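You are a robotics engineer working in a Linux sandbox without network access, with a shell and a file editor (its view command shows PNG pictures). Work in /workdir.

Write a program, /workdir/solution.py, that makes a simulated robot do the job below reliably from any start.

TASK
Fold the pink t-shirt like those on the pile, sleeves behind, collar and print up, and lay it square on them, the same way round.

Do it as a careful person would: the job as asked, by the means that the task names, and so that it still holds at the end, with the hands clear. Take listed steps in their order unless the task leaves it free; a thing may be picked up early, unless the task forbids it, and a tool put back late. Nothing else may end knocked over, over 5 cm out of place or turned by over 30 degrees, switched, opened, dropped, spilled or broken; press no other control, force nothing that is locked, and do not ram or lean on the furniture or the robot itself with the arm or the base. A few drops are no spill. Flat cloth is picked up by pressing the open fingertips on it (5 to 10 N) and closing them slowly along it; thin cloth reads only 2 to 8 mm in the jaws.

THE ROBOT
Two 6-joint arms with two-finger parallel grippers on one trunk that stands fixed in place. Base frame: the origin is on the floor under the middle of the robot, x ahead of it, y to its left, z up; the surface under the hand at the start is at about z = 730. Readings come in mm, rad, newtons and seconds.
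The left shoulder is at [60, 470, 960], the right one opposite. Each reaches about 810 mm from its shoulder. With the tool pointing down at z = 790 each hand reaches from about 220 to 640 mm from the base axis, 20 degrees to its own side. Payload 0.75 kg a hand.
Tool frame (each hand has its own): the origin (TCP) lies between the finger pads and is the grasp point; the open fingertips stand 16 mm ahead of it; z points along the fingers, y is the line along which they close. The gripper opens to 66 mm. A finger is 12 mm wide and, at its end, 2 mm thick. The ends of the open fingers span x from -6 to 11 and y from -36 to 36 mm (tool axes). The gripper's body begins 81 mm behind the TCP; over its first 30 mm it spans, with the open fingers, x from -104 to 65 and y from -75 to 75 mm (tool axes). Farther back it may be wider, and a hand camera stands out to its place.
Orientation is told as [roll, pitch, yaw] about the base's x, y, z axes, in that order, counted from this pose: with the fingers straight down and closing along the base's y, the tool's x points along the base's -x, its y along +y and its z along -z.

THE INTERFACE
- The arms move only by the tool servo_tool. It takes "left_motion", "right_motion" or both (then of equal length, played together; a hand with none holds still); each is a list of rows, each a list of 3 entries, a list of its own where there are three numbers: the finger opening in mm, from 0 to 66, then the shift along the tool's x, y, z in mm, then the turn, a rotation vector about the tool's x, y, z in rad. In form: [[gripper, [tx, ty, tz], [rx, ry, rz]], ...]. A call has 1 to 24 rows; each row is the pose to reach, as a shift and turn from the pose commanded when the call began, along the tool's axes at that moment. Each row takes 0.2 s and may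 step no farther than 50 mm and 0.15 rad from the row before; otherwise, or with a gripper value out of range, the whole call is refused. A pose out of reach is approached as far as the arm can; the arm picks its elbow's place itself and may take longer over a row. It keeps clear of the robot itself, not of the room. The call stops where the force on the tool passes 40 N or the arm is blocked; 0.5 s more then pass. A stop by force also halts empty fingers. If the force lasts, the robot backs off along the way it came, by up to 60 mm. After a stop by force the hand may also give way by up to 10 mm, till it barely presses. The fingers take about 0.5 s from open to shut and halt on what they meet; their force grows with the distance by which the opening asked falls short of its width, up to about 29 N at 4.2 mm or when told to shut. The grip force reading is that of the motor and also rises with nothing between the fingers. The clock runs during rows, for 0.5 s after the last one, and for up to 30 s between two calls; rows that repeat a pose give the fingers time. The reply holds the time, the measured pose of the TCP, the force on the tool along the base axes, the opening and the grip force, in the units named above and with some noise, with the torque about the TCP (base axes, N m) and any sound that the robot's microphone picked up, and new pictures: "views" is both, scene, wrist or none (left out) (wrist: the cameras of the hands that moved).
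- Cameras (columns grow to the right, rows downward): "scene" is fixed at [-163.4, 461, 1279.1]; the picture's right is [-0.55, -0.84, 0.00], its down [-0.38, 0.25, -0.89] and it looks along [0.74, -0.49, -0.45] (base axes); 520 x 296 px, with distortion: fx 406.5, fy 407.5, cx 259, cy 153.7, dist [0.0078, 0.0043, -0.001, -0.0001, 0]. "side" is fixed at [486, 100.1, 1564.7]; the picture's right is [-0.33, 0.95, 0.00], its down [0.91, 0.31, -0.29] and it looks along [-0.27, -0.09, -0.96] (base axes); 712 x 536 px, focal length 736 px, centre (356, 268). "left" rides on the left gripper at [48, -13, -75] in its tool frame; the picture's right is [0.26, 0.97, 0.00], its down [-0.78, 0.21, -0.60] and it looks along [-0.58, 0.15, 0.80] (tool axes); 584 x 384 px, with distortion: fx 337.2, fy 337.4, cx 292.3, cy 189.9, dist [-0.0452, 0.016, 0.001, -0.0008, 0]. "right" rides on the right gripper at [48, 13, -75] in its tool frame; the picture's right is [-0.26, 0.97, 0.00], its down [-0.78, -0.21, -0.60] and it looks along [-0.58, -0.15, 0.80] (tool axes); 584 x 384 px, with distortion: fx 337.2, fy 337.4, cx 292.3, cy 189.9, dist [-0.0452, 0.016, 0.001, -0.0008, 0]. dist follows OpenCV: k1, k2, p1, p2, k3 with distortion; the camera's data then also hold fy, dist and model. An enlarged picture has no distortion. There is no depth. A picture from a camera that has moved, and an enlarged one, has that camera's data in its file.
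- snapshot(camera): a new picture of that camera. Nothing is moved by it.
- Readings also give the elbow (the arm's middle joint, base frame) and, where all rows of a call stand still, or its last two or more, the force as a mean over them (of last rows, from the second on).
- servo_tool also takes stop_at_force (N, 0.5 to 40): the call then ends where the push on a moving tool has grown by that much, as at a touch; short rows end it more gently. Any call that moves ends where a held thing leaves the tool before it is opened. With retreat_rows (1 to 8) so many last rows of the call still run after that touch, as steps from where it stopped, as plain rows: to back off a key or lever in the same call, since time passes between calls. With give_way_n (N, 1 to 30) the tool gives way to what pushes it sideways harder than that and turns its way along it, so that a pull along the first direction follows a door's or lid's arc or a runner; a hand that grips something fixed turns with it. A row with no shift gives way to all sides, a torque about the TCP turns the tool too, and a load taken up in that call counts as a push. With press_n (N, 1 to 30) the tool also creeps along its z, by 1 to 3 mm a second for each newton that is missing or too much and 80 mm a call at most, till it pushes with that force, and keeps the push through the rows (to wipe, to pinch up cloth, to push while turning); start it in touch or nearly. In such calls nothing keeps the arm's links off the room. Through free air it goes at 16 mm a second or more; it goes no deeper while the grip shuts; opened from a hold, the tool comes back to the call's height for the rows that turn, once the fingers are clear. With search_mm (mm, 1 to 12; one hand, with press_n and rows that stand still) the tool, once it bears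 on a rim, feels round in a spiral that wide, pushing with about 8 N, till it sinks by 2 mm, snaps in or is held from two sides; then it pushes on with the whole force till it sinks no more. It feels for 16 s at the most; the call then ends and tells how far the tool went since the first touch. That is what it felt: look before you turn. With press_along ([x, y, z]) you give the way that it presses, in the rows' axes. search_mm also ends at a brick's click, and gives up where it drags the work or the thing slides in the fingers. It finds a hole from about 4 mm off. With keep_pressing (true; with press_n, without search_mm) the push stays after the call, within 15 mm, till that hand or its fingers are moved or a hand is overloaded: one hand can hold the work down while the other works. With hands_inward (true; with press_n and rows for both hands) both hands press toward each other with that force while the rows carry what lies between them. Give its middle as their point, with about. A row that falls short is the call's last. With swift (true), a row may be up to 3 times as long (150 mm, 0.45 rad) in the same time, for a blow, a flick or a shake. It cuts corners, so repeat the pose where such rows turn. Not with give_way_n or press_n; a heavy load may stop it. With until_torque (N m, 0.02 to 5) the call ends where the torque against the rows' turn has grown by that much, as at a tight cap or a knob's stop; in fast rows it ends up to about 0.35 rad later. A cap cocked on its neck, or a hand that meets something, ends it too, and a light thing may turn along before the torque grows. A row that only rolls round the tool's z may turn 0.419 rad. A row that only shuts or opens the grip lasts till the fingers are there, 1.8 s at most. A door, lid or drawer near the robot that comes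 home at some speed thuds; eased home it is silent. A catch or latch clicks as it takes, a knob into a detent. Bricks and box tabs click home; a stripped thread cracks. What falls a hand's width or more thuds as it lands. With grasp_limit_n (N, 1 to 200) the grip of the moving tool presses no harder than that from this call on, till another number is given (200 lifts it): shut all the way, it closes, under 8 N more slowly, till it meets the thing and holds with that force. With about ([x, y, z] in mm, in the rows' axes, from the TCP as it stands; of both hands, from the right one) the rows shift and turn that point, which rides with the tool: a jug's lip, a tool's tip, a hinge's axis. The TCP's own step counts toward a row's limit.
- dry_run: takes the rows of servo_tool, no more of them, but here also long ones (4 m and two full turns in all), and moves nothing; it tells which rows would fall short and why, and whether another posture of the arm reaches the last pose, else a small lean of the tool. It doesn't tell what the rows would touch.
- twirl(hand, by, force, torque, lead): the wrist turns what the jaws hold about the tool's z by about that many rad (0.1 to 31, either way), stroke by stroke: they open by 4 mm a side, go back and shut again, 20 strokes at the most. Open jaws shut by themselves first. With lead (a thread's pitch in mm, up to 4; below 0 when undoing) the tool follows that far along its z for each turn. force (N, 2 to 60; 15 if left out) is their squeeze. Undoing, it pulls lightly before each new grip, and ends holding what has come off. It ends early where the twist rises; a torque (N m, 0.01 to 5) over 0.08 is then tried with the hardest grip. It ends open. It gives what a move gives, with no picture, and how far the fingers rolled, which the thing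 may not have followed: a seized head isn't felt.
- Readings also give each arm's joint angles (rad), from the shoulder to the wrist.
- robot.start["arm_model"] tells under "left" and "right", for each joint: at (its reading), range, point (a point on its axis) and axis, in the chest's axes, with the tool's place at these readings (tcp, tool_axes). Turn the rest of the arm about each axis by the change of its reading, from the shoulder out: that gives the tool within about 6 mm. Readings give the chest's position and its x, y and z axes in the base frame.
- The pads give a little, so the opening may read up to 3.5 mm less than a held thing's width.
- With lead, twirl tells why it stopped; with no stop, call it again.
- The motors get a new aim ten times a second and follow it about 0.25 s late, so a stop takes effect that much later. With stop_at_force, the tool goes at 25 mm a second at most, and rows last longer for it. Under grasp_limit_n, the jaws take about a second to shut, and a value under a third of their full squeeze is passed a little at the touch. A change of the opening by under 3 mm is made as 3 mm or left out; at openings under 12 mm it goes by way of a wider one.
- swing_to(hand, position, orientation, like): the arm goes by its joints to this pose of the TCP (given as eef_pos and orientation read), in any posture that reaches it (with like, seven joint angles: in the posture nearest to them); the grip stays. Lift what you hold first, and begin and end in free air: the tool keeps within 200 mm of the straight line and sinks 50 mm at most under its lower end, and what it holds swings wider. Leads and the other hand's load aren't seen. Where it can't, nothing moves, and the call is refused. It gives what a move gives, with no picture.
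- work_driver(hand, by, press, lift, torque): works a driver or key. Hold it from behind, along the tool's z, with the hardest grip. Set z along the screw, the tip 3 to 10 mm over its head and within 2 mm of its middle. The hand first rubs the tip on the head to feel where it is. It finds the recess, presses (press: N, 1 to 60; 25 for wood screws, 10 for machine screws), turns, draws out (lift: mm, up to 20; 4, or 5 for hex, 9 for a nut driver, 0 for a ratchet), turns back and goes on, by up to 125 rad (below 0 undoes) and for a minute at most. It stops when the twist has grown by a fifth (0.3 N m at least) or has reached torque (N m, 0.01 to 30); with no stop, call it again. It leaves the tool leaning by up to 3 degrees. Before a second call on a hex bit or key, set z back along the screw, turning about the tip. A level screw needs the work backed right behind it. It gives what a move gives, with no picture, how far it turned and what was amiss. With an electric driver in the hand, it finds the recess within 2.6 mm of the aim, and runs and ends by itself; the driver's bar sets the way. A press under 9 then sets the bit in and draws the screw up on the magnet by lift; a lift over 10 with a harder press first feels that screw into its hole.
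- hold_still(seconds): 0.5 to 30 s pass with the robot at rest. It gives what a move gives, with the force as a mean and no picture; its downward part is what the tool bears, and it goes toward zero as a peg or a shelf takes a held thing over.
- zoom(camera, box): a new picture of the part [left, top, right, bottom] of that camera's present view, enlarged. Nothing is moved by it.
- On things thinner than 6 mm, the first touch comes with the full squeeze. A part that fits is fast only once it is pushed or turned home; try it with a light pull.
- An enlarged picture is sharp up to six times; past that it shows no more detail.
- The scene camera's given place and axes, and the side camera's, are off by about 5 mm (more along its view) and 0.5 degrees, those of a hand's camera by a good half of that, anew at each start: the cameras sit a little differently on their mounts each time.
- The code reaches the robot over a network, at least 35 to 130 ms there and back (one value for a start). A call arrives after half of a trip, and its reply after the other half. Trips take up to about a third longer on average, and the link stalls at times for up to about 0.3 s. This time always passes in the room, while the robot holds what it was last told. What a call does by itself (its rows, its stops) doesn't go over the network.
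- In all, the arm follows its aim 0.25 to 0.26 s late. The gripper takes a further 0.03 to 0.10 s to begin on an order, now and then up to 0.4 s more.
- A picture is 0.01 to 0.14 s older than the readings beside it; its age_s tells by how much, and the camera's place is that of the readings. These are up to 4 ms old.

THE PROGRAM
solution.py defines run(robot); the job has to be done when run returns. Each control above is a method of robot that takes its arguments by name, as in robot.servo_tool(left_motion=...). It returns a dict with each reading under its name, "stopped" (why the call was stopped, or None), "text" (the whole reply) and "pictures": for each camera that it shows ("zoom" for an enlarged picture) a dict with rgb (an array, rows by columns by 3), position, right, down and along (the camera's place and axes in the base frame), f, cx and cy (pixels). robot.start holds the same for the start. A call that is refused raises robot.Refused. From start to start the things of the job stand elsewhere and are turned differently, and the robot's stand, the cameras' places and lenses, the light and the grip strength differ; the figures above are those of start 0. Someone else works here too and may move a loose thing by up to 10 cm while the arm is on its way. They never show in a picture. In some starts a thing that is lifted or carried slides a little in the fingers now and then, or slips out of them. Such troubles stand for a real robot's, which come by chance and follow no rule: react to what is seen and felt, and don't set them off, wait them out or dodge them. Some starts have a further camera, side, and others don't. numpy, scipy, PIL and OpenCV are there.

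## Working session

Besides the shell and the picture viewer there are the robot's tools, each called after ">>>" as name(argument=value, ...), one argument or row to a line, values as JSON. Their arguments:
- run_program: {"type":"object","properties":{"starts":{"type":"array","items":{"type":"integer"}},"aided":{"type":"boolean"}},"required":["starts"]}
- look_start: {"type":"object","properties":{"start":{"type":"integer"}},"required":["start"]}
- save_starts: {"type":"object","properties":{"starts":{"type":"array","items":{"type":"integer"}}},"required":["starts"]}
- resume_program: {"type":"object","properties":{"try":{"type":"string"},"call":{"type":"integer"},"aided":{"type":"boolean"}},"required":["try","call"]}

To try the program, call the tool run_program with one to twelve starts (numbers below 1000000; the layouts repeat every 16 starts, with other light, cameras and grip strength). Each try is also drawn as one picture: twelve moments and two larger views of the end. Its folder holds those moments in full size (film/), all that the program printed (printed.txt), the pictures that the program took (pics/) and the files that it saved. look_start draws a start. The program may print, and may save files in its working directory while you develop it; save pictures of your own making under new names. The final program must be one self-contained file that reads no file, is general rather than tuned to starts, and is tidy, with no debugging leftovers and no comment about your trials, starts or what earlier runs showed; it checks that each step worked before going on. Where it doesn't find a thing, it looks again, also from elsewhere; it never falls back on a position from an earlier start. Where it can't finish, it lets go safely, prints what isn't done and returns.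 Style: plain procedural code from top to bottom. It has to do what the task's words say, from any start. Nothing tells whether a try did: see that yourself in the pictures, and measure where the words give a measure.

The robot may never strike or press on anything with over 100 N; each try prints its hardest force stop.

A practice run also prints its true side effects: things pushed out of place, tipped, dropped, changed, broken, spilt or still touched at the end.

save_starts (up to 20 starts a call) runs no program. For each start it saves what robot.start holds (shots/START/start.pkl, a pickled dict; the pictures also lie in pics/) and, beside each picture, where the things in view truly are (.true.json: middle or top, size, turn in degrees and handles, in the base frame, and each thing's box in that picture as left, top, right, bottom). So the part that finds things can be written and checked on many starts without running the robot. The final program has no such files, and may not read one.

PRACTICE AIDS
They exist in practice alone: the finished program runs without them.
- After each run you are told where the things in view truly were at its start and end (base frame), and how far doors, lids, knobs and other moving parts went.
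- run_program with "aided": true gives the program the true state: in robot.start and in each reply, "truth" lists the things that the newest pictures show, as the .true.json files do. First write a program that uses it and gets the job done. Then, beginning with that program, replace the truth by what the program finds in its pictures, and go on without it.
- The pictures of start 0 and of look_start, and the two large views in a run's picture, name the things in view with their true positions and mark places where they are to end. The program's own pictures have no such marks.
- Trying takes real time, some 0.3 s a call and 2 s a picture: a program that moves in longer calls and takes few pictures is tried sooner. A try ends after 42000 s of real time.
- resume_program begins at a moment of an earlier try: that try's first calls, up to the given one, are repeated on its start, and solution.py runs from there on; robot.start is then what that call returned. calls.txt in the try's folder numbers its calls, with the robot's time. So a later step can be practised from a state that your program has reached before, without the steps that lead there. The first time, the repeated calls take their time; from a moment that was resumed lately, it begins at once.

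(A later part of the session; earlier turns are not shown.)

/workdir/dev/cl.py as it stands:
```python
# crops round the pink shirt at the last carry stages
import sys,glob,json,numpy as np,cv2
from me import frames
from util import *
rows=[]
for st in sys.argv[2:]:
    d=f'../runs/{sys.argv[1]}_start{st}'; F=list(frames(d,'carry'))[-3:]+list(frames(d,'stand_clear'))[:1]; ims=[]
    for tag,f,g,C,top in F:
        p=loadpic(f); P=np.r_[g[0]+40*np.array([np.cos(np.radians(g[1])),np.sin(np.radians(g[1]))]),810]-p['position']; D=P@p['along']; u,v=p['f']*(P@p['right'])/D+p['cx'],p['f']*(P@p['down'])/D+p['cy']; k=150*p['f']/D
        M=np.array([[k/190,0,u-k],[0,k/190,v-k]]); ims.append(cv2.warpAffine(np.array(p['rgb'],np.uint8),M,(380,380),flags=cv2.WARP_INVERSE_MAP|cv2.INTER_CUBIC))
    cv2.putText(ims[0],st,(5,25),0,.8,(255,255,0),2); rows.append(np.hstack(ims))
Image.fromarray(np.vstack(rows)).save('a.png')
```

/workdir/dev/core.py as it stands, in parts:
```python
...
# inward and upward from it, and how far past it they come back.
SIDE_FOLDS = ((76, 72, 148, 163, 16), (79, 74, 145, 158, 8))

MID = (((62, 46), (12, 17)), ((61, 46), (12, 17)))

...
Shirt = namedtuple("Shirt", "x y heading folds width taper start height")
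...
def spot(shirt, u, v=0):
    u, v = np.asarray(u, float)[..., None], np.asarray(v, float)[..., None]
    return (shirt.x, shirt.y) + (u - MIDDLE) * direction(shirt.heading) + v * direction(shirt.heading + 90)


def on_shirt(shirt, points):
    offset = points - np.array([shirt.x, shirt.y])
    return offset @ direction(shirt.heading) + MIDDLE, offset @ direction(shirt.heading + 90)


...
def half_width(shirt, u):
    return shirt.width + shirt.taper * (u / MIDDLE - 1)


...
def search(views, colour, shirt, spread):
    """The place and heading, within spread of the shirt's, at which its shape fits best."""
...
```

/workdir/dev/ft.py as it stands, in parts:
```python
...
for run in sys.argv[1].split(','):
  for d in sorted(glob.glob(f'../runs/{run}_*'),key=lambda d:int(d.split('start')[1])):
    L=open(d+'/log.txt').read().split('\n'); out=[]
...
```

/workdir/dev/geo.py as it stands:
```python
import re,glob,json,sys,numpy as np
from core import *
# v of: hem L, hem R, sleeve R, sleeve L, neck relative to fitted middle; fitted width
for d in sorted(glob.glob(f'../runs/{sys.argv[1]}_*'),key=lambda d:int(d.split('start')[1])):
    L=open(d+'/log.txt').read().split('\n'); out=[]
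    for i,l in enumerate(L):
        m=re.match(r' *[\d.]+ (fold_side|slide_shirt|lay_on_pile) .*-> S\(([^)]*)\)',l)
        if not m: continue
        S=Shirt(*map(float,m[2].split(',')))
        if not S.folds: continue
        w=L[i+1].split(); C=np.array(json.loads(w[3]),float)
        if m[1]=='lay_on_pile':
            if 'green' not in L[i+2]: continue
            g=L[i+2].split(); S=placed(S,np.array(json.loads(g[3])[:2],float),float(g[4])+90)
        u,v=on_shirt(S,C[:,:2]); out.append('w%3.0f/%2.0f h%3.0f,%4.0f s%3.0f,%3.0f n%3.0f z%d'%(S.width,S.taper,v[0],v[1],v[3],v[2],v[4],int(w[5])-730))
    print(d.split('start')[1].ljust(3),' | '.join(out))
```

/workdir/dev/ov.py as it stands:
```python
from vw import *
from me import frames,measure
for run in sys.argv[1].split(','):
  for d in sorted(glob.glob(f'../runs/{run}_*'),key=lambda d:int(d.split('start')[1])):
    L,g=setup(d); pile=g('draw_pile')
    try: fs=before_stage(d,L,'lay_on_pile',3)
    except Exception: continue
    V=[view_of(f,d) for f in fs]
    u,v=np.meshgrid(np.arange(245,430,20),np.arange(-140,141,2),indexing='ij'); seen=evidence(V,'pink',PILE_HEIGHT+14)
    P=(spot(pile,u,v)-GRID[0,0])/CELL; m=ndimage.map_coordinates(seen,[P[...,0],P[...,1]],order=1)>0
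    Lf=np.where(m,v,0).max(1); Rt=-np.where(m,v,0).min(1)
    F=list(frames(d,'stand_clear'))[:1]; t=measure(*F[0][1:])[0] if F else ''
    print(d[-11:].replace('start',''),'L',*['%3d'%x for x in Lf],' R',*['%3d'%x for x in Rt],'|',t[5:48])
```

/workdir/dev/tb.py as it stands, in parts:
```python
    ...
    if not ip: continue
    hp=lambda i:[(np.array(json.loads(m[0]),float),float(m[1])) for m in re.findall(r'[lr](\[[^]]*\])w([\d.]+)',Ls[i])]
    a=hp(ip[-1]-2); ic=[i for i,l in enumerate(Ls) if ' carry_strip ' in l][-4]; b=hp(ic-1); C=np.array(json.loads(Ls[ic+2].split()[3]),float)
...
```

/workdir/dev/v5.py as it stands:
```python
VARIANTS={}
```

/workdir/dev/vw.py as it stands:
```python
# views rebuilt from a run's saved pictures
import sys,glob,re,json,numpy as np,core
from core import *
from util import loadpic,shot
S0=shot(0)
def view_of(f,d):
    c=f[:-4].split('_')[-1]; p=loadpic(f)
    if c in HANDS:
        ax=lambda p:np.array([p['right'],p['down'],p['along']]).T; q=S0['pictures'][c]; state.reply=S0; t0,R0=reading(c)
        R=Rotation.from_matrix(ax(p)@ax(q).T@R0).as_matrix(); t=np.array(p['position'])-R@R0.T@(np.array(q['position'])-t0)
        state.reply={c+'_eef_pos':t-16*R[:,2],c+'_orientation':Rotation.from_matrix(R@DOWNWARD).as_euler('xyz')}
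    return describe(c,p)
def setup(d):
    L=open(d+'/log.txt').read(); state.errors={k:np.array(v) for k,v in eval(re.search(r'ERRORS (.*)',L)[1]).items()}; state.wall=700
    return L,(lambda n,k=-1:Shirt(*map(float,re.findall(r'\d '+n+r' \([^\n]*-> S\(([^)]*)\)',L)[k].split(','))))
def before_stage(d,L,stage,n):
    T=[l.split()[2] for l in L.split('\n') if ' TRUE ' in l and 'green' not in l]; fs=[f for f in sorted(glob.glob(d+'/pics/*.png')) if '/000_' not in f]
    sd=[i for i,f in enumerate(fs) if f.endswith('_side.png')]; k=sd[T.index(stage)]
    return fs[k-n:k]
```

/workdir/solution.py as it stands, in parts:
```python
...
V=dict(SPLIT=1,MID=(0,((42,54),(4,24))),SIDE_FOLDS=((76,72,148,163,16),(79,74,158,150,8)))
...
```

```bash
cd /workdir/dev; sed -i 's/MID = (((62, 46), (12, 17)), ((61, 46), (12, 17)))/MID = (((62, 46), (12, 17)), ((42, 54), (4, 24)))/' core.py; grep -n 'slide_shirt (\|fold_side (\|TRUE fold' ../runs/029_start36/log.txt | cut -c1-150; grep ' \(2[5-9]\|30\)\.[0-9] s' ../runs/029_start36/calls.txt | tr '\n' ';'; grep -h 'TRUE fold_side' ../runs/02[3-6]_*/log.txt | wc -l; for r in 024 025 026; do python geo.py $r | awk -F'|' '{print $1 "|" $NF}' | cut -c1-90; done
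```

```text
43: 29.1 slide_shirt (S(420,103,0,0,89,0,0,2),[400,40],90) -> S(394,36,87,0,89,0,6,2)
68: 54.8 fold_side (S(394,36,87,0,89,0,6,2)) -> S(378,40,85,1,84,6,0,10)
69: 54.8   TRUE fold_side [[330,-168,732],[533,-192,732],[644,141,732],[432,170,731],[403,251,736]] [415,51,735] 752
94: 77.8 fold_side (S(378,40,85,1,84,6,0,10)) -> S(384,35,86,2,91,-2,0,10)
95: 77.8   TRUE fold_side [[329,-171,732],[414,-188,732],[343,164,736],[443,163,731],[405,245,732]] [386,49,737] 755
110: 92.6 slide_shirt (S(384,35,86,2,91,-2,0,10),[420,118],5) -> S(430,113,8,2,92,-2,0,10)
29 25.1 s servo_tool;30 26.4 s servo_tool;31 29.1 s servo_tool;32 29.1 s snapshot;33 29.2 s snapshot;34 29.3 s snapshot;35 29.5 s snapshot;96
14  w 80/-5 h 39,-168 s-48,-255 n-13 z26 | w 95/ 7 h 35, -39 s-13, 16 n -4 z79
17  w 82/-6 h 38,-171 s-41,-259 n-12 z23 | w 92/ 9 h 40, -25 s  7, 48 n -8 z85
18  w 76/-8 h 43,-169 s-31,-258 n -7 z28 | w 88/36 h 36, -61 s 13, -5 n -3 z95
19  w 79/-6 h 42,-176 s-51,-260 n-11 z28 | w 95/ 7 h 30, -56 s-13, 20 n 13 z82
21  w 90/-10 h108,-176 s-17,-261 n-17 z26 | w100/22 h106, -34 s 35, 19 n-18 z83
22  w 83/-3 h 47,-174 s-37,-258 n-15 z25 | w 92/16 h 47, -36 s-19, 41 n-13 z79
23  w 80/ 2 h 36,-175 s-36,-266 n-20 z24 | w 86/25 h 67, -84 s -5, 22 n-12 z85
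24  w 81/-5 h 38,-172 s-42,-261 n-22 z26 | w 77/28 h 37, -19 s -5, 37 n -3 z94
25  w 82/-0 h 30,-177 s-26,-262 n-11 z28 | w 89/20 h 26, -25 s  6, 33 n-15 z82
27  w 73/-7 h 47,-184 s-47,-259 n-10 z29 | w 95/16 h 45, -32 s -9,  7 n  5 z78
28  w 74/-9 h 48,-171 s-52,-257 n -8 z31 | w 86/29 h 35, -42 s-13,  4 n-11 z84
29  w 79/-8 h 42,-174 s-55,-259 n-15 z27 | w 85/26 h 33, -51 s 11,  1 n-17 z95
14  w 91/-0 h 59,-170 s-26,-253 n -1 z25 | w 95/13 h 76, -36 s  3, 10 n-18 z81
17  w 90/-5 h 61,-173 s 43,-258 n -6 z26 | w 96/20 h112, -86 s 46, 25 n-12 z85
18  w 96/-2 h 59,-167 s-29,-257 n -8 z26 | w 97/22 h 91, -83 s 38,  7 n-19 z86
19  w 93/-4 h 57,-173 s 18,-264 n-13 z20 | w100/ 5 h125, -69 s 38,  9 n-16 z80
21  w 87/ 1 h 34,-173 s-46,-263 n-15 z21 | w 93/12 h 66, -27 s  2, 24 n-12 z82
22  w 93/-0 h 69,-176 s  3,-257 n -4 z28 | w115/ 6 h131, -84 s 46, 20 n-20 z92
23  w 90/-6 h 41,-177 s-44,-263 n-13 z19 | w 96/ 0 h107, -55 s  2, 36 n-12 z90
24  w 91/-8 h 49,-168 s-32,-262 n-16 z20 | w 99/-1 h 67, -66 s -9, 23 n-19 z85
25  w 89/-4 h 56,-177 s-50,-261 n-11 z25 | w 92/11 h 65, -60 s-13, 31 n -7 z79
27  w 92/-2 h 58,-177 s-43,-259 n -7 z28 | w 95/-7 h 62, -48 s-39, 42 n-15 z22
28  w 89/-2 h 65,-169 s-42,-258 n -7 z25 | w 91/19 h 66, -28 s  1, 27 n-23 z83
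29  w 95/-10 h 62,-178 s 45,-259 n -9 z23 | w101/ 1 h133, -60 s 35, 33 n-21 z82
14  w 77/-5 h 31,-170 s-20,-255 n -7 z20 | w 89/10 h 89, -51 s 12, 26 n -8 z91
17  w 75/-1 h 29,-174 s-21,-258 n-11 z22 | w 76/42 h 37, -27 s-24, 26 n -6 z86
18  w 79/ 2 h 31,-168 s-45,-257 n -9 z22 | w 87/17 h 25, -64 s-16, 28 n 11 z91
19  w 80/-1 h 28,-174 s 21,-264 n-12 z21 | w 93/ 6 h 34, -33 s 14, 43 n -4 z87
21  w 79/-10 h 35,-177 s-60,-266 n-20 z19 | w 78/17 h 30, -34 s-48, 18 n-12 z85
22  w 75/ 0 h 25,-172 s-22,-259 n-14 z22 | w 87/23 h 54, -65 s  2, 38 n -3 z83
23  w 77/-3 h 30,-175 s-34,-264 n-17 z19 | w 83/30 h 98, -68 s -5, 32 n -5 z85
24  w 76/-11 h 52,-174 s-48,-266 n-19 z30 | w 88/ 4 h 74, -42 s-14, 35 n-27 z87
25  w 76/-4 h 22,-180 s-55,-259 n-17 z22 | w 85/15 h 31, -24 s-18, 54 n -0 z85
27  w 76/ 4 h 30,-177 s-62,-262 n-12 z26 | w 86/25 h 48, -49 s-22, 19 n-17 z81
28  w 77/-1 h 15,-169 s  0,-258 n -8 z22 | w 74/36 h 55, -43 s-13, 36 n-13 z85
29  w 77/-6 h 29,-175 s-58,-261 n-23 z23 | w 80/25 h 38, -40 s-21, 38 n-15 z88
```

```bash
cd /workdir; grep -l 'left the tool' runs/*/log.txt | tr '\n' ' '; echo; grep -h 'left the tool' runs/02[3-9]*/log.txt | cut -c1-260 | head -5; echo; grep -c 'pinch .*False' runs/02[3-9]*/log.txt | grep -v ':0' | tr '\n' ' '; cd dev; sed -i 's/(79, 74, 145, 158, 8))/(78, 73, 145, 158, 8))/' core.py; cat core.py tail.py v5.py > ../solution.py
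```

```text
runs/013_start6/log.txt runs/013_start9/log.txt runs/017_start22/log.txt runs/017_start29/log.txt runs/023_start18/log.txt runs/023_start23/log.txt runs/023_start27/log.txt runs/024_start19/log.txt runs/024_start21/log.txt runs/026_start19/log.txt runs/026_start23/log.txt 
121.5     . 11 P l[400,159,741]w11.1/6F[0,1,2] r[424,68,737]w9.3/3F[-1,-2,2] stopped in row 8 (right hand): the held thing left the tool; the commanded pose is now the measured one ['stopped in row 8 (right hand): the held thing left the tool; the commanded po
112.2     . 11 P l[406,159,740]w14.1/2F[-1,1,3] r[427,72,740]w13.4/1F[2,3,1] stopped in row 7 (left hand): the held thing left the tool; the commanded pose is now the measured one ['stopped in row 7 (left hand): the held thing left the tool; the commanded pose
135.8     . 11 P l[405,151,741]w14.5/5F[-2,0,3] r[424,73,741]w15.4/0F[-2,-3,3] stopped in row 7 (left hand): the held thing left the tool; the commanded pose is now the measured one ['stopped in row 7 (left hand): the held thing left the tool; the commanded po
113.8     . 11 P l[389,158,739]w15.0/0F[-1,0,2] r[402,63,742]w12.1/2F[-2,-3,2] stopped in row 7 (right hand): the held thing left the tool; the commanded pose is now the measured one ['stopped in row 7 (right hand): the held thing left the tool; the commanded 
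171.5     . 11 P l[405,160,745]w6.8/7F[-1,1,3] r[428,71,742]w9.2/5F[-3,-2,3] stopped in row 9 (left hand): the held thing left the tool; the commanded pose is now the measured one ['stopped in row 9 (left hand): the held thing left the tool; the commanded pose

runs/024_start21/log.txt:1 
```

>>> run_program(
  starts=[48,49,50,51,52,53,54,55,56,57,58,61],
  aided=true,
)

```text
start 48: the program ran to its end; ended at 166 s after 158 calls; force stops 0; side effects: none; picture: runs/038_start48/film.png
truly, at the start (base frame, mm): stencilled pink t-shirt middle [451.0, 90.0, 732.0], its own corners (two of the hem, then the upper outer ends) [[248.0, 291.0, 732.0], [196.0, -38.0, 732.0], [525.0, -177.0, 733.0], [604.0, 321.0, 733.0]], the middle of its top edge [651.0, 58.0, 732.0], 100% lying open; folded green t-shirt middle [438.0, -336.0, 761.0], turned -99.0 degrees; folded yellow t-shirt middle [447.0, -339.0, 740.0], turned -101.0 degrees
truly, at the end (base frame, mm): stencilled pink t-shirt middle [415.0, -351.0, 787.0], its own corners (two of the hem, then the upper outer ends) [[482.0, -322.0, 773.0], [500.0, -390.0, 780.0], [456.0, -330.0, 792.0], [456.0, -346.0, 777.0]], the middle of its top edge [534.0, -378.0, 773.0], 27% lying open; folded green t-shirt middle [433.0, -350.0, 761.0], turned -89.0 degrees; folded yellow t-shirt middle [444.0, -347.0, 740.0], turned -93.0 degrees; shut orange tin middle [308.0, -608.0, 740.0], turned -110.0 degrees; shut green tin middle [357.0, -675.0, 740.0], turned -85.0 degrees; shut purple tin middle [250.0, -670.0, 740.0], turned -78.0 degrees
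L 0 {}
t 166.2

start 49: the program ran to its end; ended at 174 s after 158 calls; force stops 0; side effects: none; picture: runs/038_start49/film.png
truly, at the start (base frame, mm): stencilled pink t-shirt middle [463.0, 142.0, 732.0], its own corners (two of the hem, then the upper outer ends) [[226.0, 301.0, 732.0], [237.0, -32.0, 732.0], [586.0, -106.0, 733.0], [569.0, 398.0, 733.0]], the middle of its top edge [666.0, 149.0, 732.0], 100% lying open; folded green t-shirt middle [475.0, -314.0, 761.0], turned -61.0 degrees
truly, at the end (base frame, mm): stencilled pink t-shirt middle [456.0, -316.0, 787.0], its own corners (two of the hem, then the upper outer ends) [[480.0, -258.0, 773.0], [557.0, -312.0, 778.0], [486.0, -252.0, 793.0], [495.0, -297.0, 778.0]], the middle of its top edge [569.0, -271.0, 773.0], 29% lying open; folded green t-shirt middle [471.0, -305.0, 761.0], turned -57.0 degrees; folded yellow t-shirt middle [477.0, -300.0, 740.0], turned -60.0 degrees; shut orange tin middle [358.0, -608.0, 740.0], turned -110.0 degrees; shut purple tin middle [300.0, -670.0, 740.0], turned -78.0 degrees; shut green tin middle [407.0, -675.0, 740.0], turned -85.0 degrees
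L 1 {}
t 173.7

start 50: the program ran to its end; ended at 194 s after 174 calls; force stops 0; side effects: none; picture: runs/038_start50/film.png
truly, at the start (base frame, mm): stencilled pink t-shirt middle [446.0, -35.0, 732.0], its own corners (two of the hem, then the upper outer ends) [[213.0, 130.0, 732.0], [216.0, -203.0, 732.0], [563.0, -286.0, 733.0], [559.0, 218.0, 733.0]], the middle of its top edge [649.0, -33.0, 732.0], 100% lying open; folded green t-shirt middle [422.0, -545.0, 761.0], turned -60.0 degrees; folded yellow t-shirt middle [428.0, -540.0, 740.0], turned -62.0 degrees
truly, at the end (base frame, mm): stencilled pink t-shirt middle [420.0, -532.0, 787.0], its own corners (two of the hem, then the upper outer ends) [[455.0, -450.0, 773.0], [506.0, -549.0, 784.0], [456.0, -469.0, 782.0], [464.0, -543.0, 777.0]], the middle of its top edge [524.0, -469.0, 773.0], 28% lying open; folded green t-shirt middle [444.0, -523.0, 761.0], turned -57.0 degrees; folded yellow t-shirt middle [451.0, -518.0, 740.0], turned -61.0 degrees
L 2 {}
t 194.2

start 51: the program ran to its end; ended at 171 s after 155 calls; force stops 0; side effects: none; picture: runs/038_start51/film.png
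truly, at the start (base frame, mm): stencilled pink t-shirt middle [424.0, 12.0, 732.0], its own corners (two of the hem, then the upper outer ends) [[192.0, 177.0, 732.0], [194.0, -156.0, 732.0], [540.0, -239.0, 733.0], [537.0, 265.0, 733.0]], the middle of its top edge [627.0, 13.0, 732.0], 100% lying open; folded green t-shirt middle [439.0, -445.0, 761.0], turned -109.0 degrees; folded yellow t-shirt middle [449.0, -443.0, 740.0], turned -112.0 degrees
truly, at the end (base frame, mm): stencilled pink t-shirt middle [425.0, -439.0, 787.0], its own corners (two of the hem, then the upper outer ends) [[501.0, -437.0, 773.0], [491.0, -482.0, 780.0], [488.0, -409.0, 786.0], [461.0, -489.0, 791.0]], the middle of its top edge [538.0, -480.0, 773.0], 27% lying open; folded green t-shirt middle [448.0, -445.0, 761.0], turned -104.0 degrees; folded yellow t-shirt middle [458.0, -446.0, 740.0], turned -107.0 degrees; shut orange tin middle [258.0, -708.0, 740.0], turned -110.0 degrees
L 3 {}
t 171.2

start 52: the program ran to its end; ended at 166 s after 156 calls; force stops 0; side effects: none; picture: runs/038_start52/film.png
truly, at the start (base frame, mm): stencilled pink t-shirt middle [428.0, 103.0, 732.0], its own corners (two of the hem, then the upper outer ends) [[196.0, 269.0, 732.0], [197.0, -64.0, 732.0], [544.0, -149.0, 733.0], [542.0, 356.0, 733.0]], the middle of its top edge [631.0, 104.0, 732.0], 100% lying open; folded green t-shirt middle [378.0, -385.0, 761.0], turned -91.0 degrees; folded yellow t-shirt middle [388.0, -383.0, 740.0], turned -93.0 degrees
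truly, at the end (base frame, mm): stencilled pink t-shirt middle [373.0, -381.0, 789.0], its own corners (two of the hem, then the upper outer ends) [[404.0, -343.0, 773.0], [448.0, -406.0, 779.0], [432.0, -354.0, 787.0], [400.0, -378.0, 776.0]], the middle of its top edge [491.0, -410.0, 773.0], 28% lying open; folded green t-shirt middle [395.0, -381.0, 761.0], turned -92.0 degrees; folded yellow t-shirt middle [405.0, -383.0, 740.0], turned -96.0 degrees; shut orange tin middle [308.0, -658.0, 740.0], turned -110.0 degrees
L 4 {}
t 165.7

start 53: the program ran to its end; ended at 202 s after 179 calls; force stops 0; side effects: none; picture: runs/038_start53/film.png
truly, at the start (base frame, mm): stencilled pink t-shirt middle [497.0, -88.0, 732.0], its own corners (two of the hem, then the upper outer ends) [[298.0, 116.0, 732.0], [240.0, -212.0, 732.0], [567.0, -356.0, 733.0], [653.0, 141.0, 733.0]], the middle of its top edge [697.0, -123.0, 732.0], 100% lying open; folded green t-shirt middle [502.0, -547.0, 761.0], turned -69.0 degrees; folded yellow t-shirt middle [511.0, -538.0, 740.0], turned -72.0 degrees
truly, at the end (base frame, mm): stencilled pink t-shirt middle [496.0, -552.0, 788.0], its own corners (two of the hem, then the upper outer ends) [[524.0, -504.0, 775.0], [575.0, -563.0, 773.0], [531.0, -503.0, 794.0], [529.0, -513.0, 779.0]], the middle of its top edge [612.0, -531.0, 773.0], 28% lying open; folded green t-shirt middle [515.0, -549.0, 761.0], turned -70.0 degrees; folded yellow t-shirt middle [523.0, -540.0, 740.0], turned -72.0 degrees
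L 5 {}
t 201.7

start 54: the program ran to its end; ended at 176 s after 164 calls; force stops 0; side effects: none; picture: runs/038_start54/film.png
truly, at the start (base frame, mm): stencilled pink t-shirt middle [465.0, 115.0, 732.0], its own corners (two of the hem, then the upper outer ends) [[226.0, 271.0, 732.0], [242.0, -62.0, 732.0], [592.0, -131.0, 733.0], [568.0, 373.0, 733.0]], the middle of its top edge [668.0, 125.0, 732.0], 100% lying open; folded green t-shirt middle [398.0, -393.0, 761.0], turned -101.0 degrees; folded yellow t-shirt middle [407.0, -395.0, 740.0], turned -104.0 degrees
truly, at the end (base frame, mm): stencilled pink t-shirt middle [390.0, -382.0, 787.0], its own corners (two of the hem, then the upper outer ends) [[469.0, -349.0, 777.0], [466.0, -445.0, 776.0], [452.0, -362.0, 793.0], [438.0, -378.0, 786.0]], the middle of its top edge [495.0, -417.0, 773.0], 29% lying open; folded green t-shirt middle [410.0, -389.0, 761.0], turned -99.0 degrees; folded yellow t-shirt middle [421.0, -392.0, 740.0], turned -103.0 degrees; shut orange tin middle [308.0, -658.0, 740.0], turned -110.0 degrees
L 6 {}
t 176.3

start 55: the program ran to its end; ended at 176 s after 158 calls; force stops 0; side effects: none; picture: runs/038_start55/film.png
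truly, at the start (base frame, mm): stencilled pink t-shirt middle [463.0, 129.0, 732.0], its own corners (two of the hem, then the upper outer ends) [[203.0, 248.0, 732.0], [268.0, -79.0, 732.0], [624.0, -96.0, 732.0], [526.0, 399.0, 733.0]], the middle of its top edge [662.0, 169.0, 732.0], 100% lying open; folded green t-shirt middle [440.0, -346.0, 761.0], turned -86.0 degrees; folded yellow t-shirt middle [453.0, -340.0, 740.0], turned -89.0 degrees
truly, at the end (base frame, mm): stencilled pink t-shirt middle [426.0, -334.0, 786.0], its own corners (two of the hem, then the upper outer ends) [[494.0, -280.0, 773.0], [487.0, -356.0, 778.0], [491.0, -301.0, 788.0], [467.0, -367.0, 789.0]], the middle of its top edge [547.0, -332.0, 773.0], 29% lying open; folded green t-shirt middle [446.0, -336.0, 761.0], turned -84.0 degrees; folded yellow t-shirt middle [458.0, -328.0, 740.0], turned -87.0 degrees; shut orange tin middle [308.0, -608.0, 740.0], turned -110.0 degrees; shut green tin middle [357.0, -675.0, 740.0], turned -85.0 degrees; shut purple tin middle [250.0, -670.0, 740.0], turned -78.0 degrees
L 7 {}
t 175.9

start 56: the program ran to its end; ended at 186 s after 175 calls; force stops 0; side effects: none; picture: runs/038_start56/film.png
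truly, at the start (base frame, mm): stencilled pink t-shirt middle [417.0, -122.0, 732.0], its own corners (two of the hem, then the upper outer ends) [[180.0, 37.0, 732.0], [191.0, -295.0, 732.0], [540.0, -370.0, 733.0], [522.0, 134.0, 732.0]], the middle of its top edge [620.0, -115.0, 732.0], 100% lying open; folded green t-shirt middle [430.0, -580.0, 761.0], turned -84.0 degrees; folded yellow t-shirt middle [442.0, -571.0, 740.0], turned -87.0 degrees
truly, at the end (base frame, mm): stencilled pink t-shirt middle [426.0, -573.0, 786.0], its own corners (two of the hem, then the upper outer ends) [[477.0, -548.0, 773.0], [506.0, -608.0, 774.0], [480.0, -524.0, 794.0], [479.0, -593.0, 789.0]], the middle of its top edge [543.0, -579.0, 775.0], 28% lying open; folded green t-shirt middle [447.0, -573.0, 761.0], turned -85.0 degrees; folded yellow t-shirt middle [460.0, -566.0, 740.0], turned -88.0 degrees
L 8 {}
t 185.8

start 57: the program ran to its end; ended at 193 s after 165 calls; force stops 0; side effects: none; picture: runs/038_start57/film.png
truly, at the start (base frame, mm): stencilled pink t-shirt middle [440.0, 121.0, 732.0], its own corners (two of the hem, then the upper outer ends) [[242.0, 326.0, 732.0], [183.0, -2.0, 732.0], [508.0, -148.0, 733.0], [598.0, 349.0, 733.0]], the middle of its top edge [640.0, 85.0, 732.0], 100% lying open; folded green t-shirt middle [495.0, -423.0, 761.0], turned -115.0 degrees
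truly, at the end (base frame, mm): stencilled pink t-shirt middle [481.0, -416.0, 787.0], its own corners (two of the hem, then the upper outer ends) [[557.0, -396.0, 774.0], [557.0, -474.0, 776.0], [535.0, -383.0, 796.0], [516.0, -420.0, 778.0]], the middle of its top edge [589.0, -438.0, 773.0], 27% lying open; folded green t-shirt middle [500.0, -422.0, 761.0], turned -99.0 degrees; folded yellow t-shirt middle [509.0, -425.0, 740.0], turned -103.0 degrees; shut orange tin middle [308.0, -658.0, 740.0], turned -110.0 degrees
L 9 {}
t 192.4

start 58: the program ran to its end; ended at 182 s after 156 calls; force stops 0; side effects: none; picture: runs/038_start58/film.png
truly, at the start (base frame, mm): stencilled pink t-shirt middle [424.0, 167.0, 732.0], its own corners (two of the hem, then the upper outer ends) [[194.0, 335.0, 732.0], [191.0, 2.0, 732.0], [537.0, -86.0, 733.0], [541.0, 418.0, 733.0]], the middle of its top edge [627.0, 166.0, 732.0], 100% lying open; folded green t-shirt middle [399.0, -294.0, 761.0], turned -107.0 degrees; folded yellow t-shirt middle [408.0, -292.0, 740.0], turned -110.0 degrees
truly, at the end (base frame, mm): stencilled pink t-shirt middle [373.0, -289.0, 785.0], its own corners (two of the hem, then the upper outer ends) [[454.0, -252.0, 777.0], [445.0, -335.0, 778.0], [438.0, -259.0, 792.0], [414.0, -329.0, 780.0]], the middle of its top edge [491.0, -325.0, 774.0], 29% lying open; folded green t-shirt middle [393.0, -295.0, 761.0], turned -100.0 degrees; folded yellow t-shirt middle [403.0, -297.0, 740.0], turned -103.0 degrees; shut orange tin middle [308.0, -608.0, 740.0], turned -110.0 degrees; shut green tin middle [357.0, -675.0, 740.0], turned -85.0 degrees; shut purple tin middle [250.0, -670.0, 740.0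], turned -78.0 degrees
L 10 {}
t 181.3

start 61: the program ran to its end; ended at 203 s after 175 calls; force stops 0; side effects: none; picture: runs/038_start61/film.png
truly, at the start (base frame, mm): stencilled pink t-shirt middle [499.0, -105.0, 732.0], its own corners (two of the hem, then the upper outer ends) [[305.0, 104.0, 732.0], [239.0, -223.0, 732.0], [562.0, -375.0, 733.0], [661.0, 120.0, 733.0]], the middle of its top edge [698.0, -145.0, 732.0], 100% lying open; folded green t-shirt middle [475.0, -528.0, 761.0], turned -60.0 degrees; folded yellow t-shirt middle [481.0, -523.0, 740.0], turned -63.0 degrees
truly, at the end (base frame, mm): stencilled pink t-shirt middle [473.0, -518.0, 788.0], its own corners (two of the hem, then the upper outer ends) [[517.0, -436.0, 774.0], [547.0, -510.0, 776.0], [515.0, -476.0, 783.0], [510.0, -518.0, 782.0]], the middle of its top edge [579.0, -466.0, 774.0], 27% lying open; folded green t-shirt middle [492.0, -507.0, 761.0], turned -61.0 degrees; folded yellow t-shirt middle [499.0, -502.0, 740.0], turned -64.0 degrees
L 13 {}
t 202.9
```

```bash
cd /workdir/dev; rm -f a.png; python geo.py 038 | cut -c1-175; python me.py 038; python ov.py 038 | cut -c1-95
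```

```text
48  w 81/ 1 h 36,-170 s-48,-254 n-10 z22 | w 86/-4 h 36, -36 s-61, 28 n -1 z26 | w 86/-5 h 23, -38 s-71, 16 n-11 z24 | w 82/10 h 27, -42 s  4, 18 n-30 z83
49  w 84/-2 h 35,-169 s-40,-255 n -8 z21 | w 86/-1 h 38, -31 s-45, 49 n -1 z30 | w 89/-4 h 35, -32 s-47, 44 n -9 z27 | w 89/16 h 35, -53 s -7, 36 n-26 z82
50  w 83/-5 h 41,-171 s-50,-260 n -9 z21 | w 83/-3 h 22, -32 s-64, 42 n -4 z28 | w 82/-7 h 30, -26 s-58, 41 n-10 z23 | w 83/18 h 55, -56 s-28, 38 n  0 z90
51  w 81/ 3 h 32,-175 s-48,-261 n-11 z21 | w 85/-4 h 29, -37 s-63, 43 n -5 z29 | w 85/-5 h 32, -25 s-59, 46 n -8 z24 | w 85/10 h 22, -25 s-40, 45 n-12 z85
52  w 82/ 2 h 34,-173 s-33,-256 n -9 z22 | w 88/-4 h 44, -32 s-38, 36 n -6 z28 | w 89/-4 h 41, -30 s-39, 34 n-10 z24 | w 87/13 h 39, -22 s  3, 28 n-24 z83
53  w 85/-2 h 30,-178 s -7,-262 n-20 z23 | w 87/-3 h 25, -40 s-12, 21 n -6 z30 | w 88/-5 h 30, -31 s -9, 21 n-15 z24 | w 90/ 7 h 39, -33 s 29, 39 n-15 z85
54  w 90/-1 h 61,-172 s-45,-258 n -6 z28 | w 93/-5 h 64, -66 s-48, 46 n-10 z30 | w 93/-6 h 66, -63 s-50, 43 n-17 z30 | w 98/ 1 h 49, -46 s 15, 33 n-14 z81
55  w 81/ 2 h 36,-171 s-51,-260 n -9 z22 | w 88/-5 h 38, -36 s-57, 34 n -6 z29 | w 87/-6 h 44, -23 s-50, 37 n -7 z25 | w 90/10 h 50, -24 s-34, 29 n -7 z83
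56  w 82/-8 h 41,-172 s-50,-263 n-17 z23 | w 85/-5 h 36, -42 s-60, 26 n-11 z30 | w 84/-11 h 37, -36 s-65, 20 n-21 z24 | w 91/ 6 h 22, -40 s-22, 46 n-15 z83
57  w 85/-1 h 38,-176 s-50,-261 n-10 z28 | w 89/-3 h 44, -39 s-58, 49 n  1 z25 | w 91/-5 h 57, -32 s-54, 50 n  1 z25 | w 93/ 3 h 36, -42 s  5, 44 n -1 z80
58  w 81/ 1 h 41,-168 s-45,-254 n -3 z21 | w 86/-5 h 45, -33 s-55, 45 n  6 z29 | w 86/-4 h 35, -30 s-55, 42 n  1 z27 | w 89/13 h 52, -30 s-30, 42 n-13 z82
61  w 80/-2 h 25,-179 s-54,-265 n-15 z23 | w 87/-5 h 33, -40 s-63, 37 n -6 z30 | w 89/-6 h 43, -31 s-48, 43 n  1 z28 | w 91/ 4 h 51, -28 s-18, 17 n -4 z87
038_48  size 195x240 w 180/182/188 edges L -2 R +8 N+12 F -0 out  4, 7 fill 0.86 neck 100,-30 h41 
038_49  size 199x239 w 187/190/197 edges L +0 R+10 N +4 F +6 out  5, 3 fill 0.89 neck 100,-26 h40 
038_50  size 199x231 w 166/188/197 edges L +6 R +4 N +6 F -4 out 10, 3 fill 0.86 neck  97,  0 h48 
038_51  size 190x232 w 173/178/190 edges L +0 R +0 N +8 F -6 out  8, 3 fill 0.88 neck  96,-12 h43 
038_52  size 200x232 w 189/186/194 edges L +2 R +8 N +6 F -4 out  6,11 fill 0.86 neck  97,-24 h41 
038_53  size 193x233 w 178/183/188 edges L +8 R -4 N -4 F +8 out  5, 5 fill 0.89 neck  98,-15 h43 
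038_54  size 209x225 w 195/196/203 edges L+14 R +6 N +8 F-12 out  6, 6 fill 0.87 neck  88,-14 h39 
038_55  size 197x235 w 185/188/193 edges L+14 R -6 N +4 F +2 out  7, 3 fill 0.90 neck 101, -7 h41 
038_56  size 193x232 w 176/182/191 edges L +4 R -0 N +8 F -6 out  2, 9 fill 0.88 neck  94,-15 h41 
038_57  size 194x230 w 188/186/191 edges L +8 R -2 N+12 F-12 out  6, 2 fill 0.90 neck  90, -1 h38 
038_58  size 195x240 w 173/183/194 edges L -0 R +6 N +6 F +6 out  4,10 fill 0.87 neck 102,-13 h40 
038_61  size 190x229 w 177/181/190 edges L -4 R +6 N +6 F -6 out  3, 5 fill 0.89 neck  95, -4 h45 
038_48 L  86  90  90  94  90  90  88  82  74  72  R  84  86  84  90  96  98  98 100  98 100 | 1
038_49 L  92  96  96  96  96  96 100  98  98  92  R  92  94  96  96  96  98 100 100  98  94 | 1
038_50 L  82  84  94 100 104 112 102 102 102  98  R  90  90  86  88  90  92  92  92  88  82 | 1
038_51 L  90  90  90  92  92  90  92  94  90  82  R  86  88  88  92  92  92  96  96  98  90 | 1
038_52 L  94  94  94  92  90  90  92  90  88  86  R  94  96  96  96  96  98 100 104  98  92 | 2
038_53 L  98  96  98  98  96  96  96  94  90  86  R  90  90  90  90  92  98 100 100 100 100 | 1
038_54 L 106 104 106 106 106 102 100 102 100  88  R  96  96  98 102 102 102 102 102  98  86 | 2
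038_55 L  90  90  92  96  96  96  98  96  92  88  R  90  92  94  96  96  96  96  98  98  98 | 1
038_56 L  98  96  96  98  96  92  90  90  90  80  R  90  92  94  94  94  92  98 100 100  90 | 1
038_57 L 100 100 100  98  98  96  98  96  96  92  R  94  94  94  94  96  96  96  98  94  90 | 1
038_58 L  90  92  94  98  96  96 100  94  96  92  R  96  96  96  96  94  98  98 100 100  88 | 1
038_61 L  88  86  90  88  88  92  90  92  92  50  R  98  98  96  98  96  98 100 100  94  90 | 1
```

View /workdir/dev/a.png

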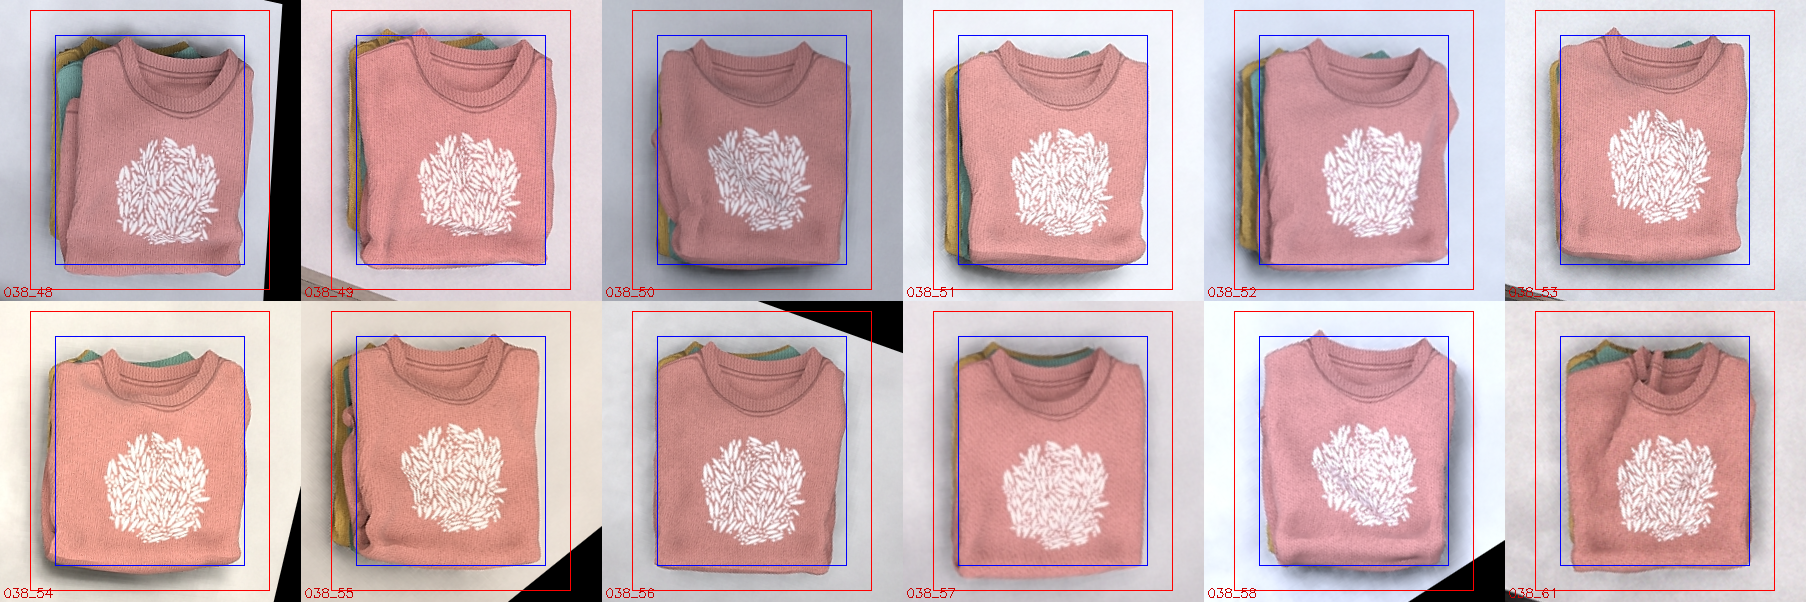

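```bash
cd /workdir/dev; cat > fp.py <<'E'
from vw import *
R=[]
for run in sys.argv[1].split(','):
  for d in sorted(glob.glob(f'../runs/{run}_*'),key=lambda d:int(d.split('start')[1])):
    Ls=open(d+'/log.txt').read().split('\n')
    ip=[i for i,l in enumerate(Ls) if re.search(r' pinch .*,44,2.50.*True',l)][0]
    hp=lambda i:np.array([json.loads(m) for m in re.findall(r'[lr](\[[^]]*\])w',Ls[i])],float)
    it=[i for i in range(ip) if 'TRUE slide' in Ls[i]][-1]; C=np.array(json.loads(Ls[it].split()[3]),float)[:,:2]
    S=Shirt(*map(float,re.search(r'-> S\(([^)]*)',Ls[it-1])[1].split(',')))
    h=(C[0]+C[1])/2; a=C[4]-h; a/=np.linalg.norm(a); n=np.array([-a[1],a[0]]); V=lambda P:(P[...,:2]-h)@n
    rows=[i for i in range(it,ip) if '    . ' in Ls[i]]; op=[i for i in rows if re.search(r'w4[34]\.\d',Ls[i])]; k=op[-1]; closes=len([i for i in rows if i>k])
    est=V(np.array([spot(S,396),spot(S,22)])); jf=[i for i,l in enumerate(Ls) if ' fold_side (' in l][0]; F=Shirt(*map(float,re.search(r'-> S\(([^)]*)',Ls[jf])[1].split(',')))
    D=np.array(json.loads(Ls[jf+1].split()[3]),float); uu,vv=on_shirt(F,D[:,:2]); end=[i for i in range(ip,jf) if '    . ' in Ls[i]][1]
    r=[*est,*V(hp(k)),*V(hp(rows[-2])),*V(hp(end)),*(hp(end)[:,2]-730),half_width(F,396),half_width(F,22),vv[0],vv[3],vv[4],np.linalg.norm(C[0]-C[1])]; R.append(r)
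    print(d[-11:].replace('start',''),'est %3.0f %3.0f open %3.0f %3.0f shut %3.0f %3.0f end %3.0f %3.0f z %2.0f %2.0f | edge %3.0f %3.0f hem %3.0f sl %3.0f n %3.0f hw %3.0f'%tuple(r),closes)
R=np.array(R); print(np.round(R.mean(0)),np.round(R.std(0),1)); c=np.corrcoef(R.T); print(np.round(c[10],1),np.round(c[11],1),np.round(c[12],1),sep='\n')
E
python fp.py 029,038
```

```text
029_32 est  -1  -2 open  94  95 shut  78  79 end  79  82 z  9  8 | edge  88  88 hem  61 sl -35 n  -4 hw 332 2
029_33 est  -1   7 open  94 104 shut  77  86 end  80  92 z 12  9 | edge  86  97 hem  60 sl -35 n  -6 hw 332 2
029_34 est  -2   0 open  93 100 shut  75  81 end  78  85 z 11  7 | edge  81  90 hem  45 sl -53 n  -7 hw 333 2
029_36 est   4   3 open  94 102 shut  77  87 end  80  89 z  9 12 | edge  89  79 hem  30 sl -42 n  -7 hw 332 2
029_37 est   2  -4 open  98  95 shut  81  79 end  80  79 z 13  9 | edge  77  82 hem  26 sl  -6 n -13 hw 328 2
029_39 est   1   1 open  98  99 shut  79  85 end  83  85 z 10  9 | edge  87  82 hem  41 sl -39 n -13 hw 331 2
029_40 est   3  -2 open  95  96 shut  77  79 end  81  82 z  9 10 | edge  76  86 hem  54 sl -26 n  -9 hw 328 2
029_42 est  -7  -1 open  89  98 shut  71  83 end  74  82 z 11  6 | edge  82  80 hem  39 sl -15 n -11 hw 333 2
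029_43 est   7  -2 open 100  97 shut  81  81 end  87  85 z  9  8 | edge  81  86 hem  41 sl -37 n -16 hw 330 2
029_44 est  -3  -3 open  90  94 shut  74  77 end  77  81 z  9 10 | edge  82  84 hem  46 sl -54 n  -7 hw 332 2
029_45 est   1   4 open  95 101 shut  78  84 end  85  84 z  9  9 | edge  78  78 hem  19 sl -59 n -16 hw 330 2
029_47 est   3   4 open  97 103 shut  81  84 end  82  87 z 10 10 | edge  85  92 hem  60 sl  32 n -12 hw 330 2
038_48 est  -4  -2 open  90  96 shut  73  77 end  75  81 z 11  6 | edge  82  80 hem  36 sl -48 n -10 hw 333 2
038_49 est  -2   1 open  93  99 shut  75  86 end  77  85 z 10  7 | edge  82  86 hem  35 sl -40 n  -8 hw 332 2
038_50 est  -0  -0 open  94  97 shut  77  81 end  81  83 z  9  9 | edge  79  88 hem  41 sl -50 n  -9 hw 332 2
038_51 est   4   3 open  98 101 shut  80  83 end  83  85 z 10  9 | edge  83  78 hem  32 sl -48 n -11 hw 332 2
038_52 est   1   1 open  94  99 shut  76  82 end  81  86 z  9  9 | edge  84  80 hem  34 sl -33 n  -9 hw 333 2
038_53 est   9   4 open 103 101 shut  85  83 end  89  89 z 11  8 | edge  83  87 hem  30 sl  -7 n -20 hw 330 2
038_54 est  -2   5 open  96 102 shut  76  84 end  79  89 z  8  9 | edge  89  91 hem  61 sl -45 n  -6 hw 331 2
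038_55 est   1   4 open  96 102 shut  79  86 end  83  84 z  9  9 | edge  83  79 hem  36 sl -51 n  -9 hw 330 2
038_56 est   3  -2 open  98  96 shut  79  79 end  81  84 z  8  9 | edge  76  89 hem  41 sl -50 n -17 hw 332 2
038_57 est  -1   3 open  92 102 shut  75  84 end  80  90 z 11  9 | edge  84  86 hem  38 sl -50 n -10 hw 331 2
038_58 est  -6  -1 open  89  97 shut  71  82 end  74  84 z  8  7 | edge  82  80 hem  41 sl -45 n  -3 hw 332 2
038_61 est   6   5 open  98 105 shut  81  87 end  87  88 z  9  9 | edge  78  82 hem  25 sl -54 n -15 hw 330 2
[  1.   1.  95.  99.  77.  82.  81.  85.  10.   9.  82.  85.  41. -37.
 -10. 331.] [ 3.8  2.9  3.5  3.   3.4  2.9  3.8  3.2  1.3  1.3  3.7  4.9 11.5 20.
  4.2  1.4]
[-0.1  0.4 -0.1  0.3 -0.1  0.4 -0.1  0.5 -0.   0.1  1.   0.2  0.4  0.1
  0.4  0.4]
[ 0.   0.2  0.2  0.1  0.1 -0.   0.   0.4  0.1  0.   0.2  1.   0.8  0.3
  0.1  0. ]
[-0.3 -0.  -0.2 -0.1 -0.2 -0.2 -0.3  0.1 -0.1  0.   0.4  0.8  1.   0.3
  0.5  0.1]
```

```bash
cd /workdir/dev; python tb.py 038 | cut -c1-100; rm -f a.png; python cl.py 038 61 48
```

```text
038_48 w86/ -5 th 6.7 5.9>6.3 5.9 sp  76> 94 ln 50 56 hem  18 -41 slL -15,160 slR   6,128 | 195x240 
038_49 w89/ -4 th 7.4 6.7>7.4 6.4 sp  80>100 ln 51 56 hem  30 -45 slL -12,160 slR  33,144 | 199x239 
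038_50 w82/ -7 th 5.8 6.1>5.4 6.1 sp  74> 94 ln 50 56 hem  58 -31 slL -28,148 slR  55,127 | 199x231 
038_51 w85/ -5 th 7.1 6.5>6.5 6.3 sp  74> 92 ln 55 56 hem  16 -19 slL -43,142 slR  44,136 | 190x232 
038_52 w89/ -4 th 6.3 6.2>6.2 5.9 sp  79> 96 ln 51 56 hem  33 -15 slL   5,155 slR  25,143 | 200x232 
038_53 w88/ -5 th 7.2 6.6>7.0 6.4 sp  80> 98 ln 50 56 hem  18 -31 slL   0,162 slR  24,138 | 193x233 
038_54 w93/ -6 th 6.9 5.9>6.6 5.9 sp  87>109 ln 50 56 hem  50 -38 slL  18,154 slR  35,140 | 209x225 
038_55 w87/ -6 th 7.1 7.5>7.0 6.6 sp  78> 97 ln 50 55 hem  54  -7 slL -26,146 slR  34,152 | 197x235 
038_56 w84/-11 th 5.6 6.2>5.6 6.2 sp  78> 98 ln 50 56 hem  18 -28 slL -22,150 slR  39,141 | 193x232 
038_57 w91/ -5 th 6.5 6.3>6.3 6.1 sp  85>105 ln 51 56 hem  41 -15 slL   2,148 slR  48,128 | 194x230 
038_58 w86/ -4 th 5.7 6.8>5.3 6.5 sp  78> 93 ln 56 56 hem  46 -22 slL -33,152 slR  43,130 | 195x240 
038_61 w89/ -6 th 5.8 6.0>5.5 5.8 sp  76> 96 ln 51 56 hem  49 -18 slL  -8,158 slR  21,142 | 190x229 
```

View /workdir/dev/a.png

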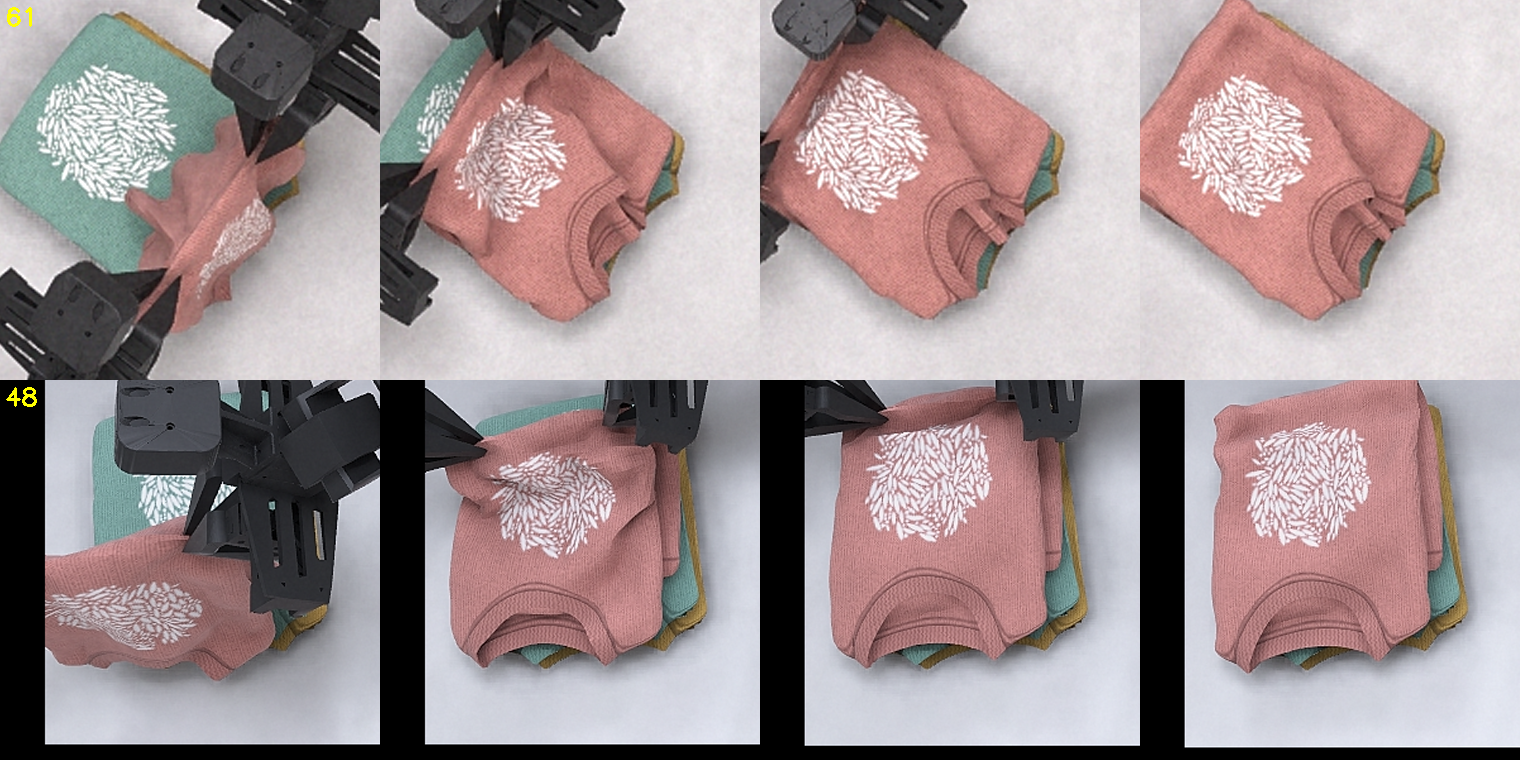

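```bash
cd /workdir; ls runs/038_start50/film runs/038_start50; python - <<'E'
import glob
from PIL import Image
print([(f.split('/')[-1],Image.open(f).size) for f in sorted(glob.glob('/workdir/runs/038_start50/film/*.png'))[-3:]],Image.open('/workdir/runs/038_start50/film.png').size)
E
```

```text
runs/038_start50:
calls.txt
film
film.png
log.txt
pics
printed.txt
solution.py

runs/038_start50/film:
00_0s.png
01_8s.png
02_24s.png
03_45s.png
04_57s.png
05_77s.png
06_86s.png
07_107s.png
08_113s.png
09_140s.png
10_158s.png
11_194s.png
[('09_140s.png', (640, 400)), ('10_158s.png', (640, 400)), ('11_194s.png', (640, 400))] (1280, 1000)
```

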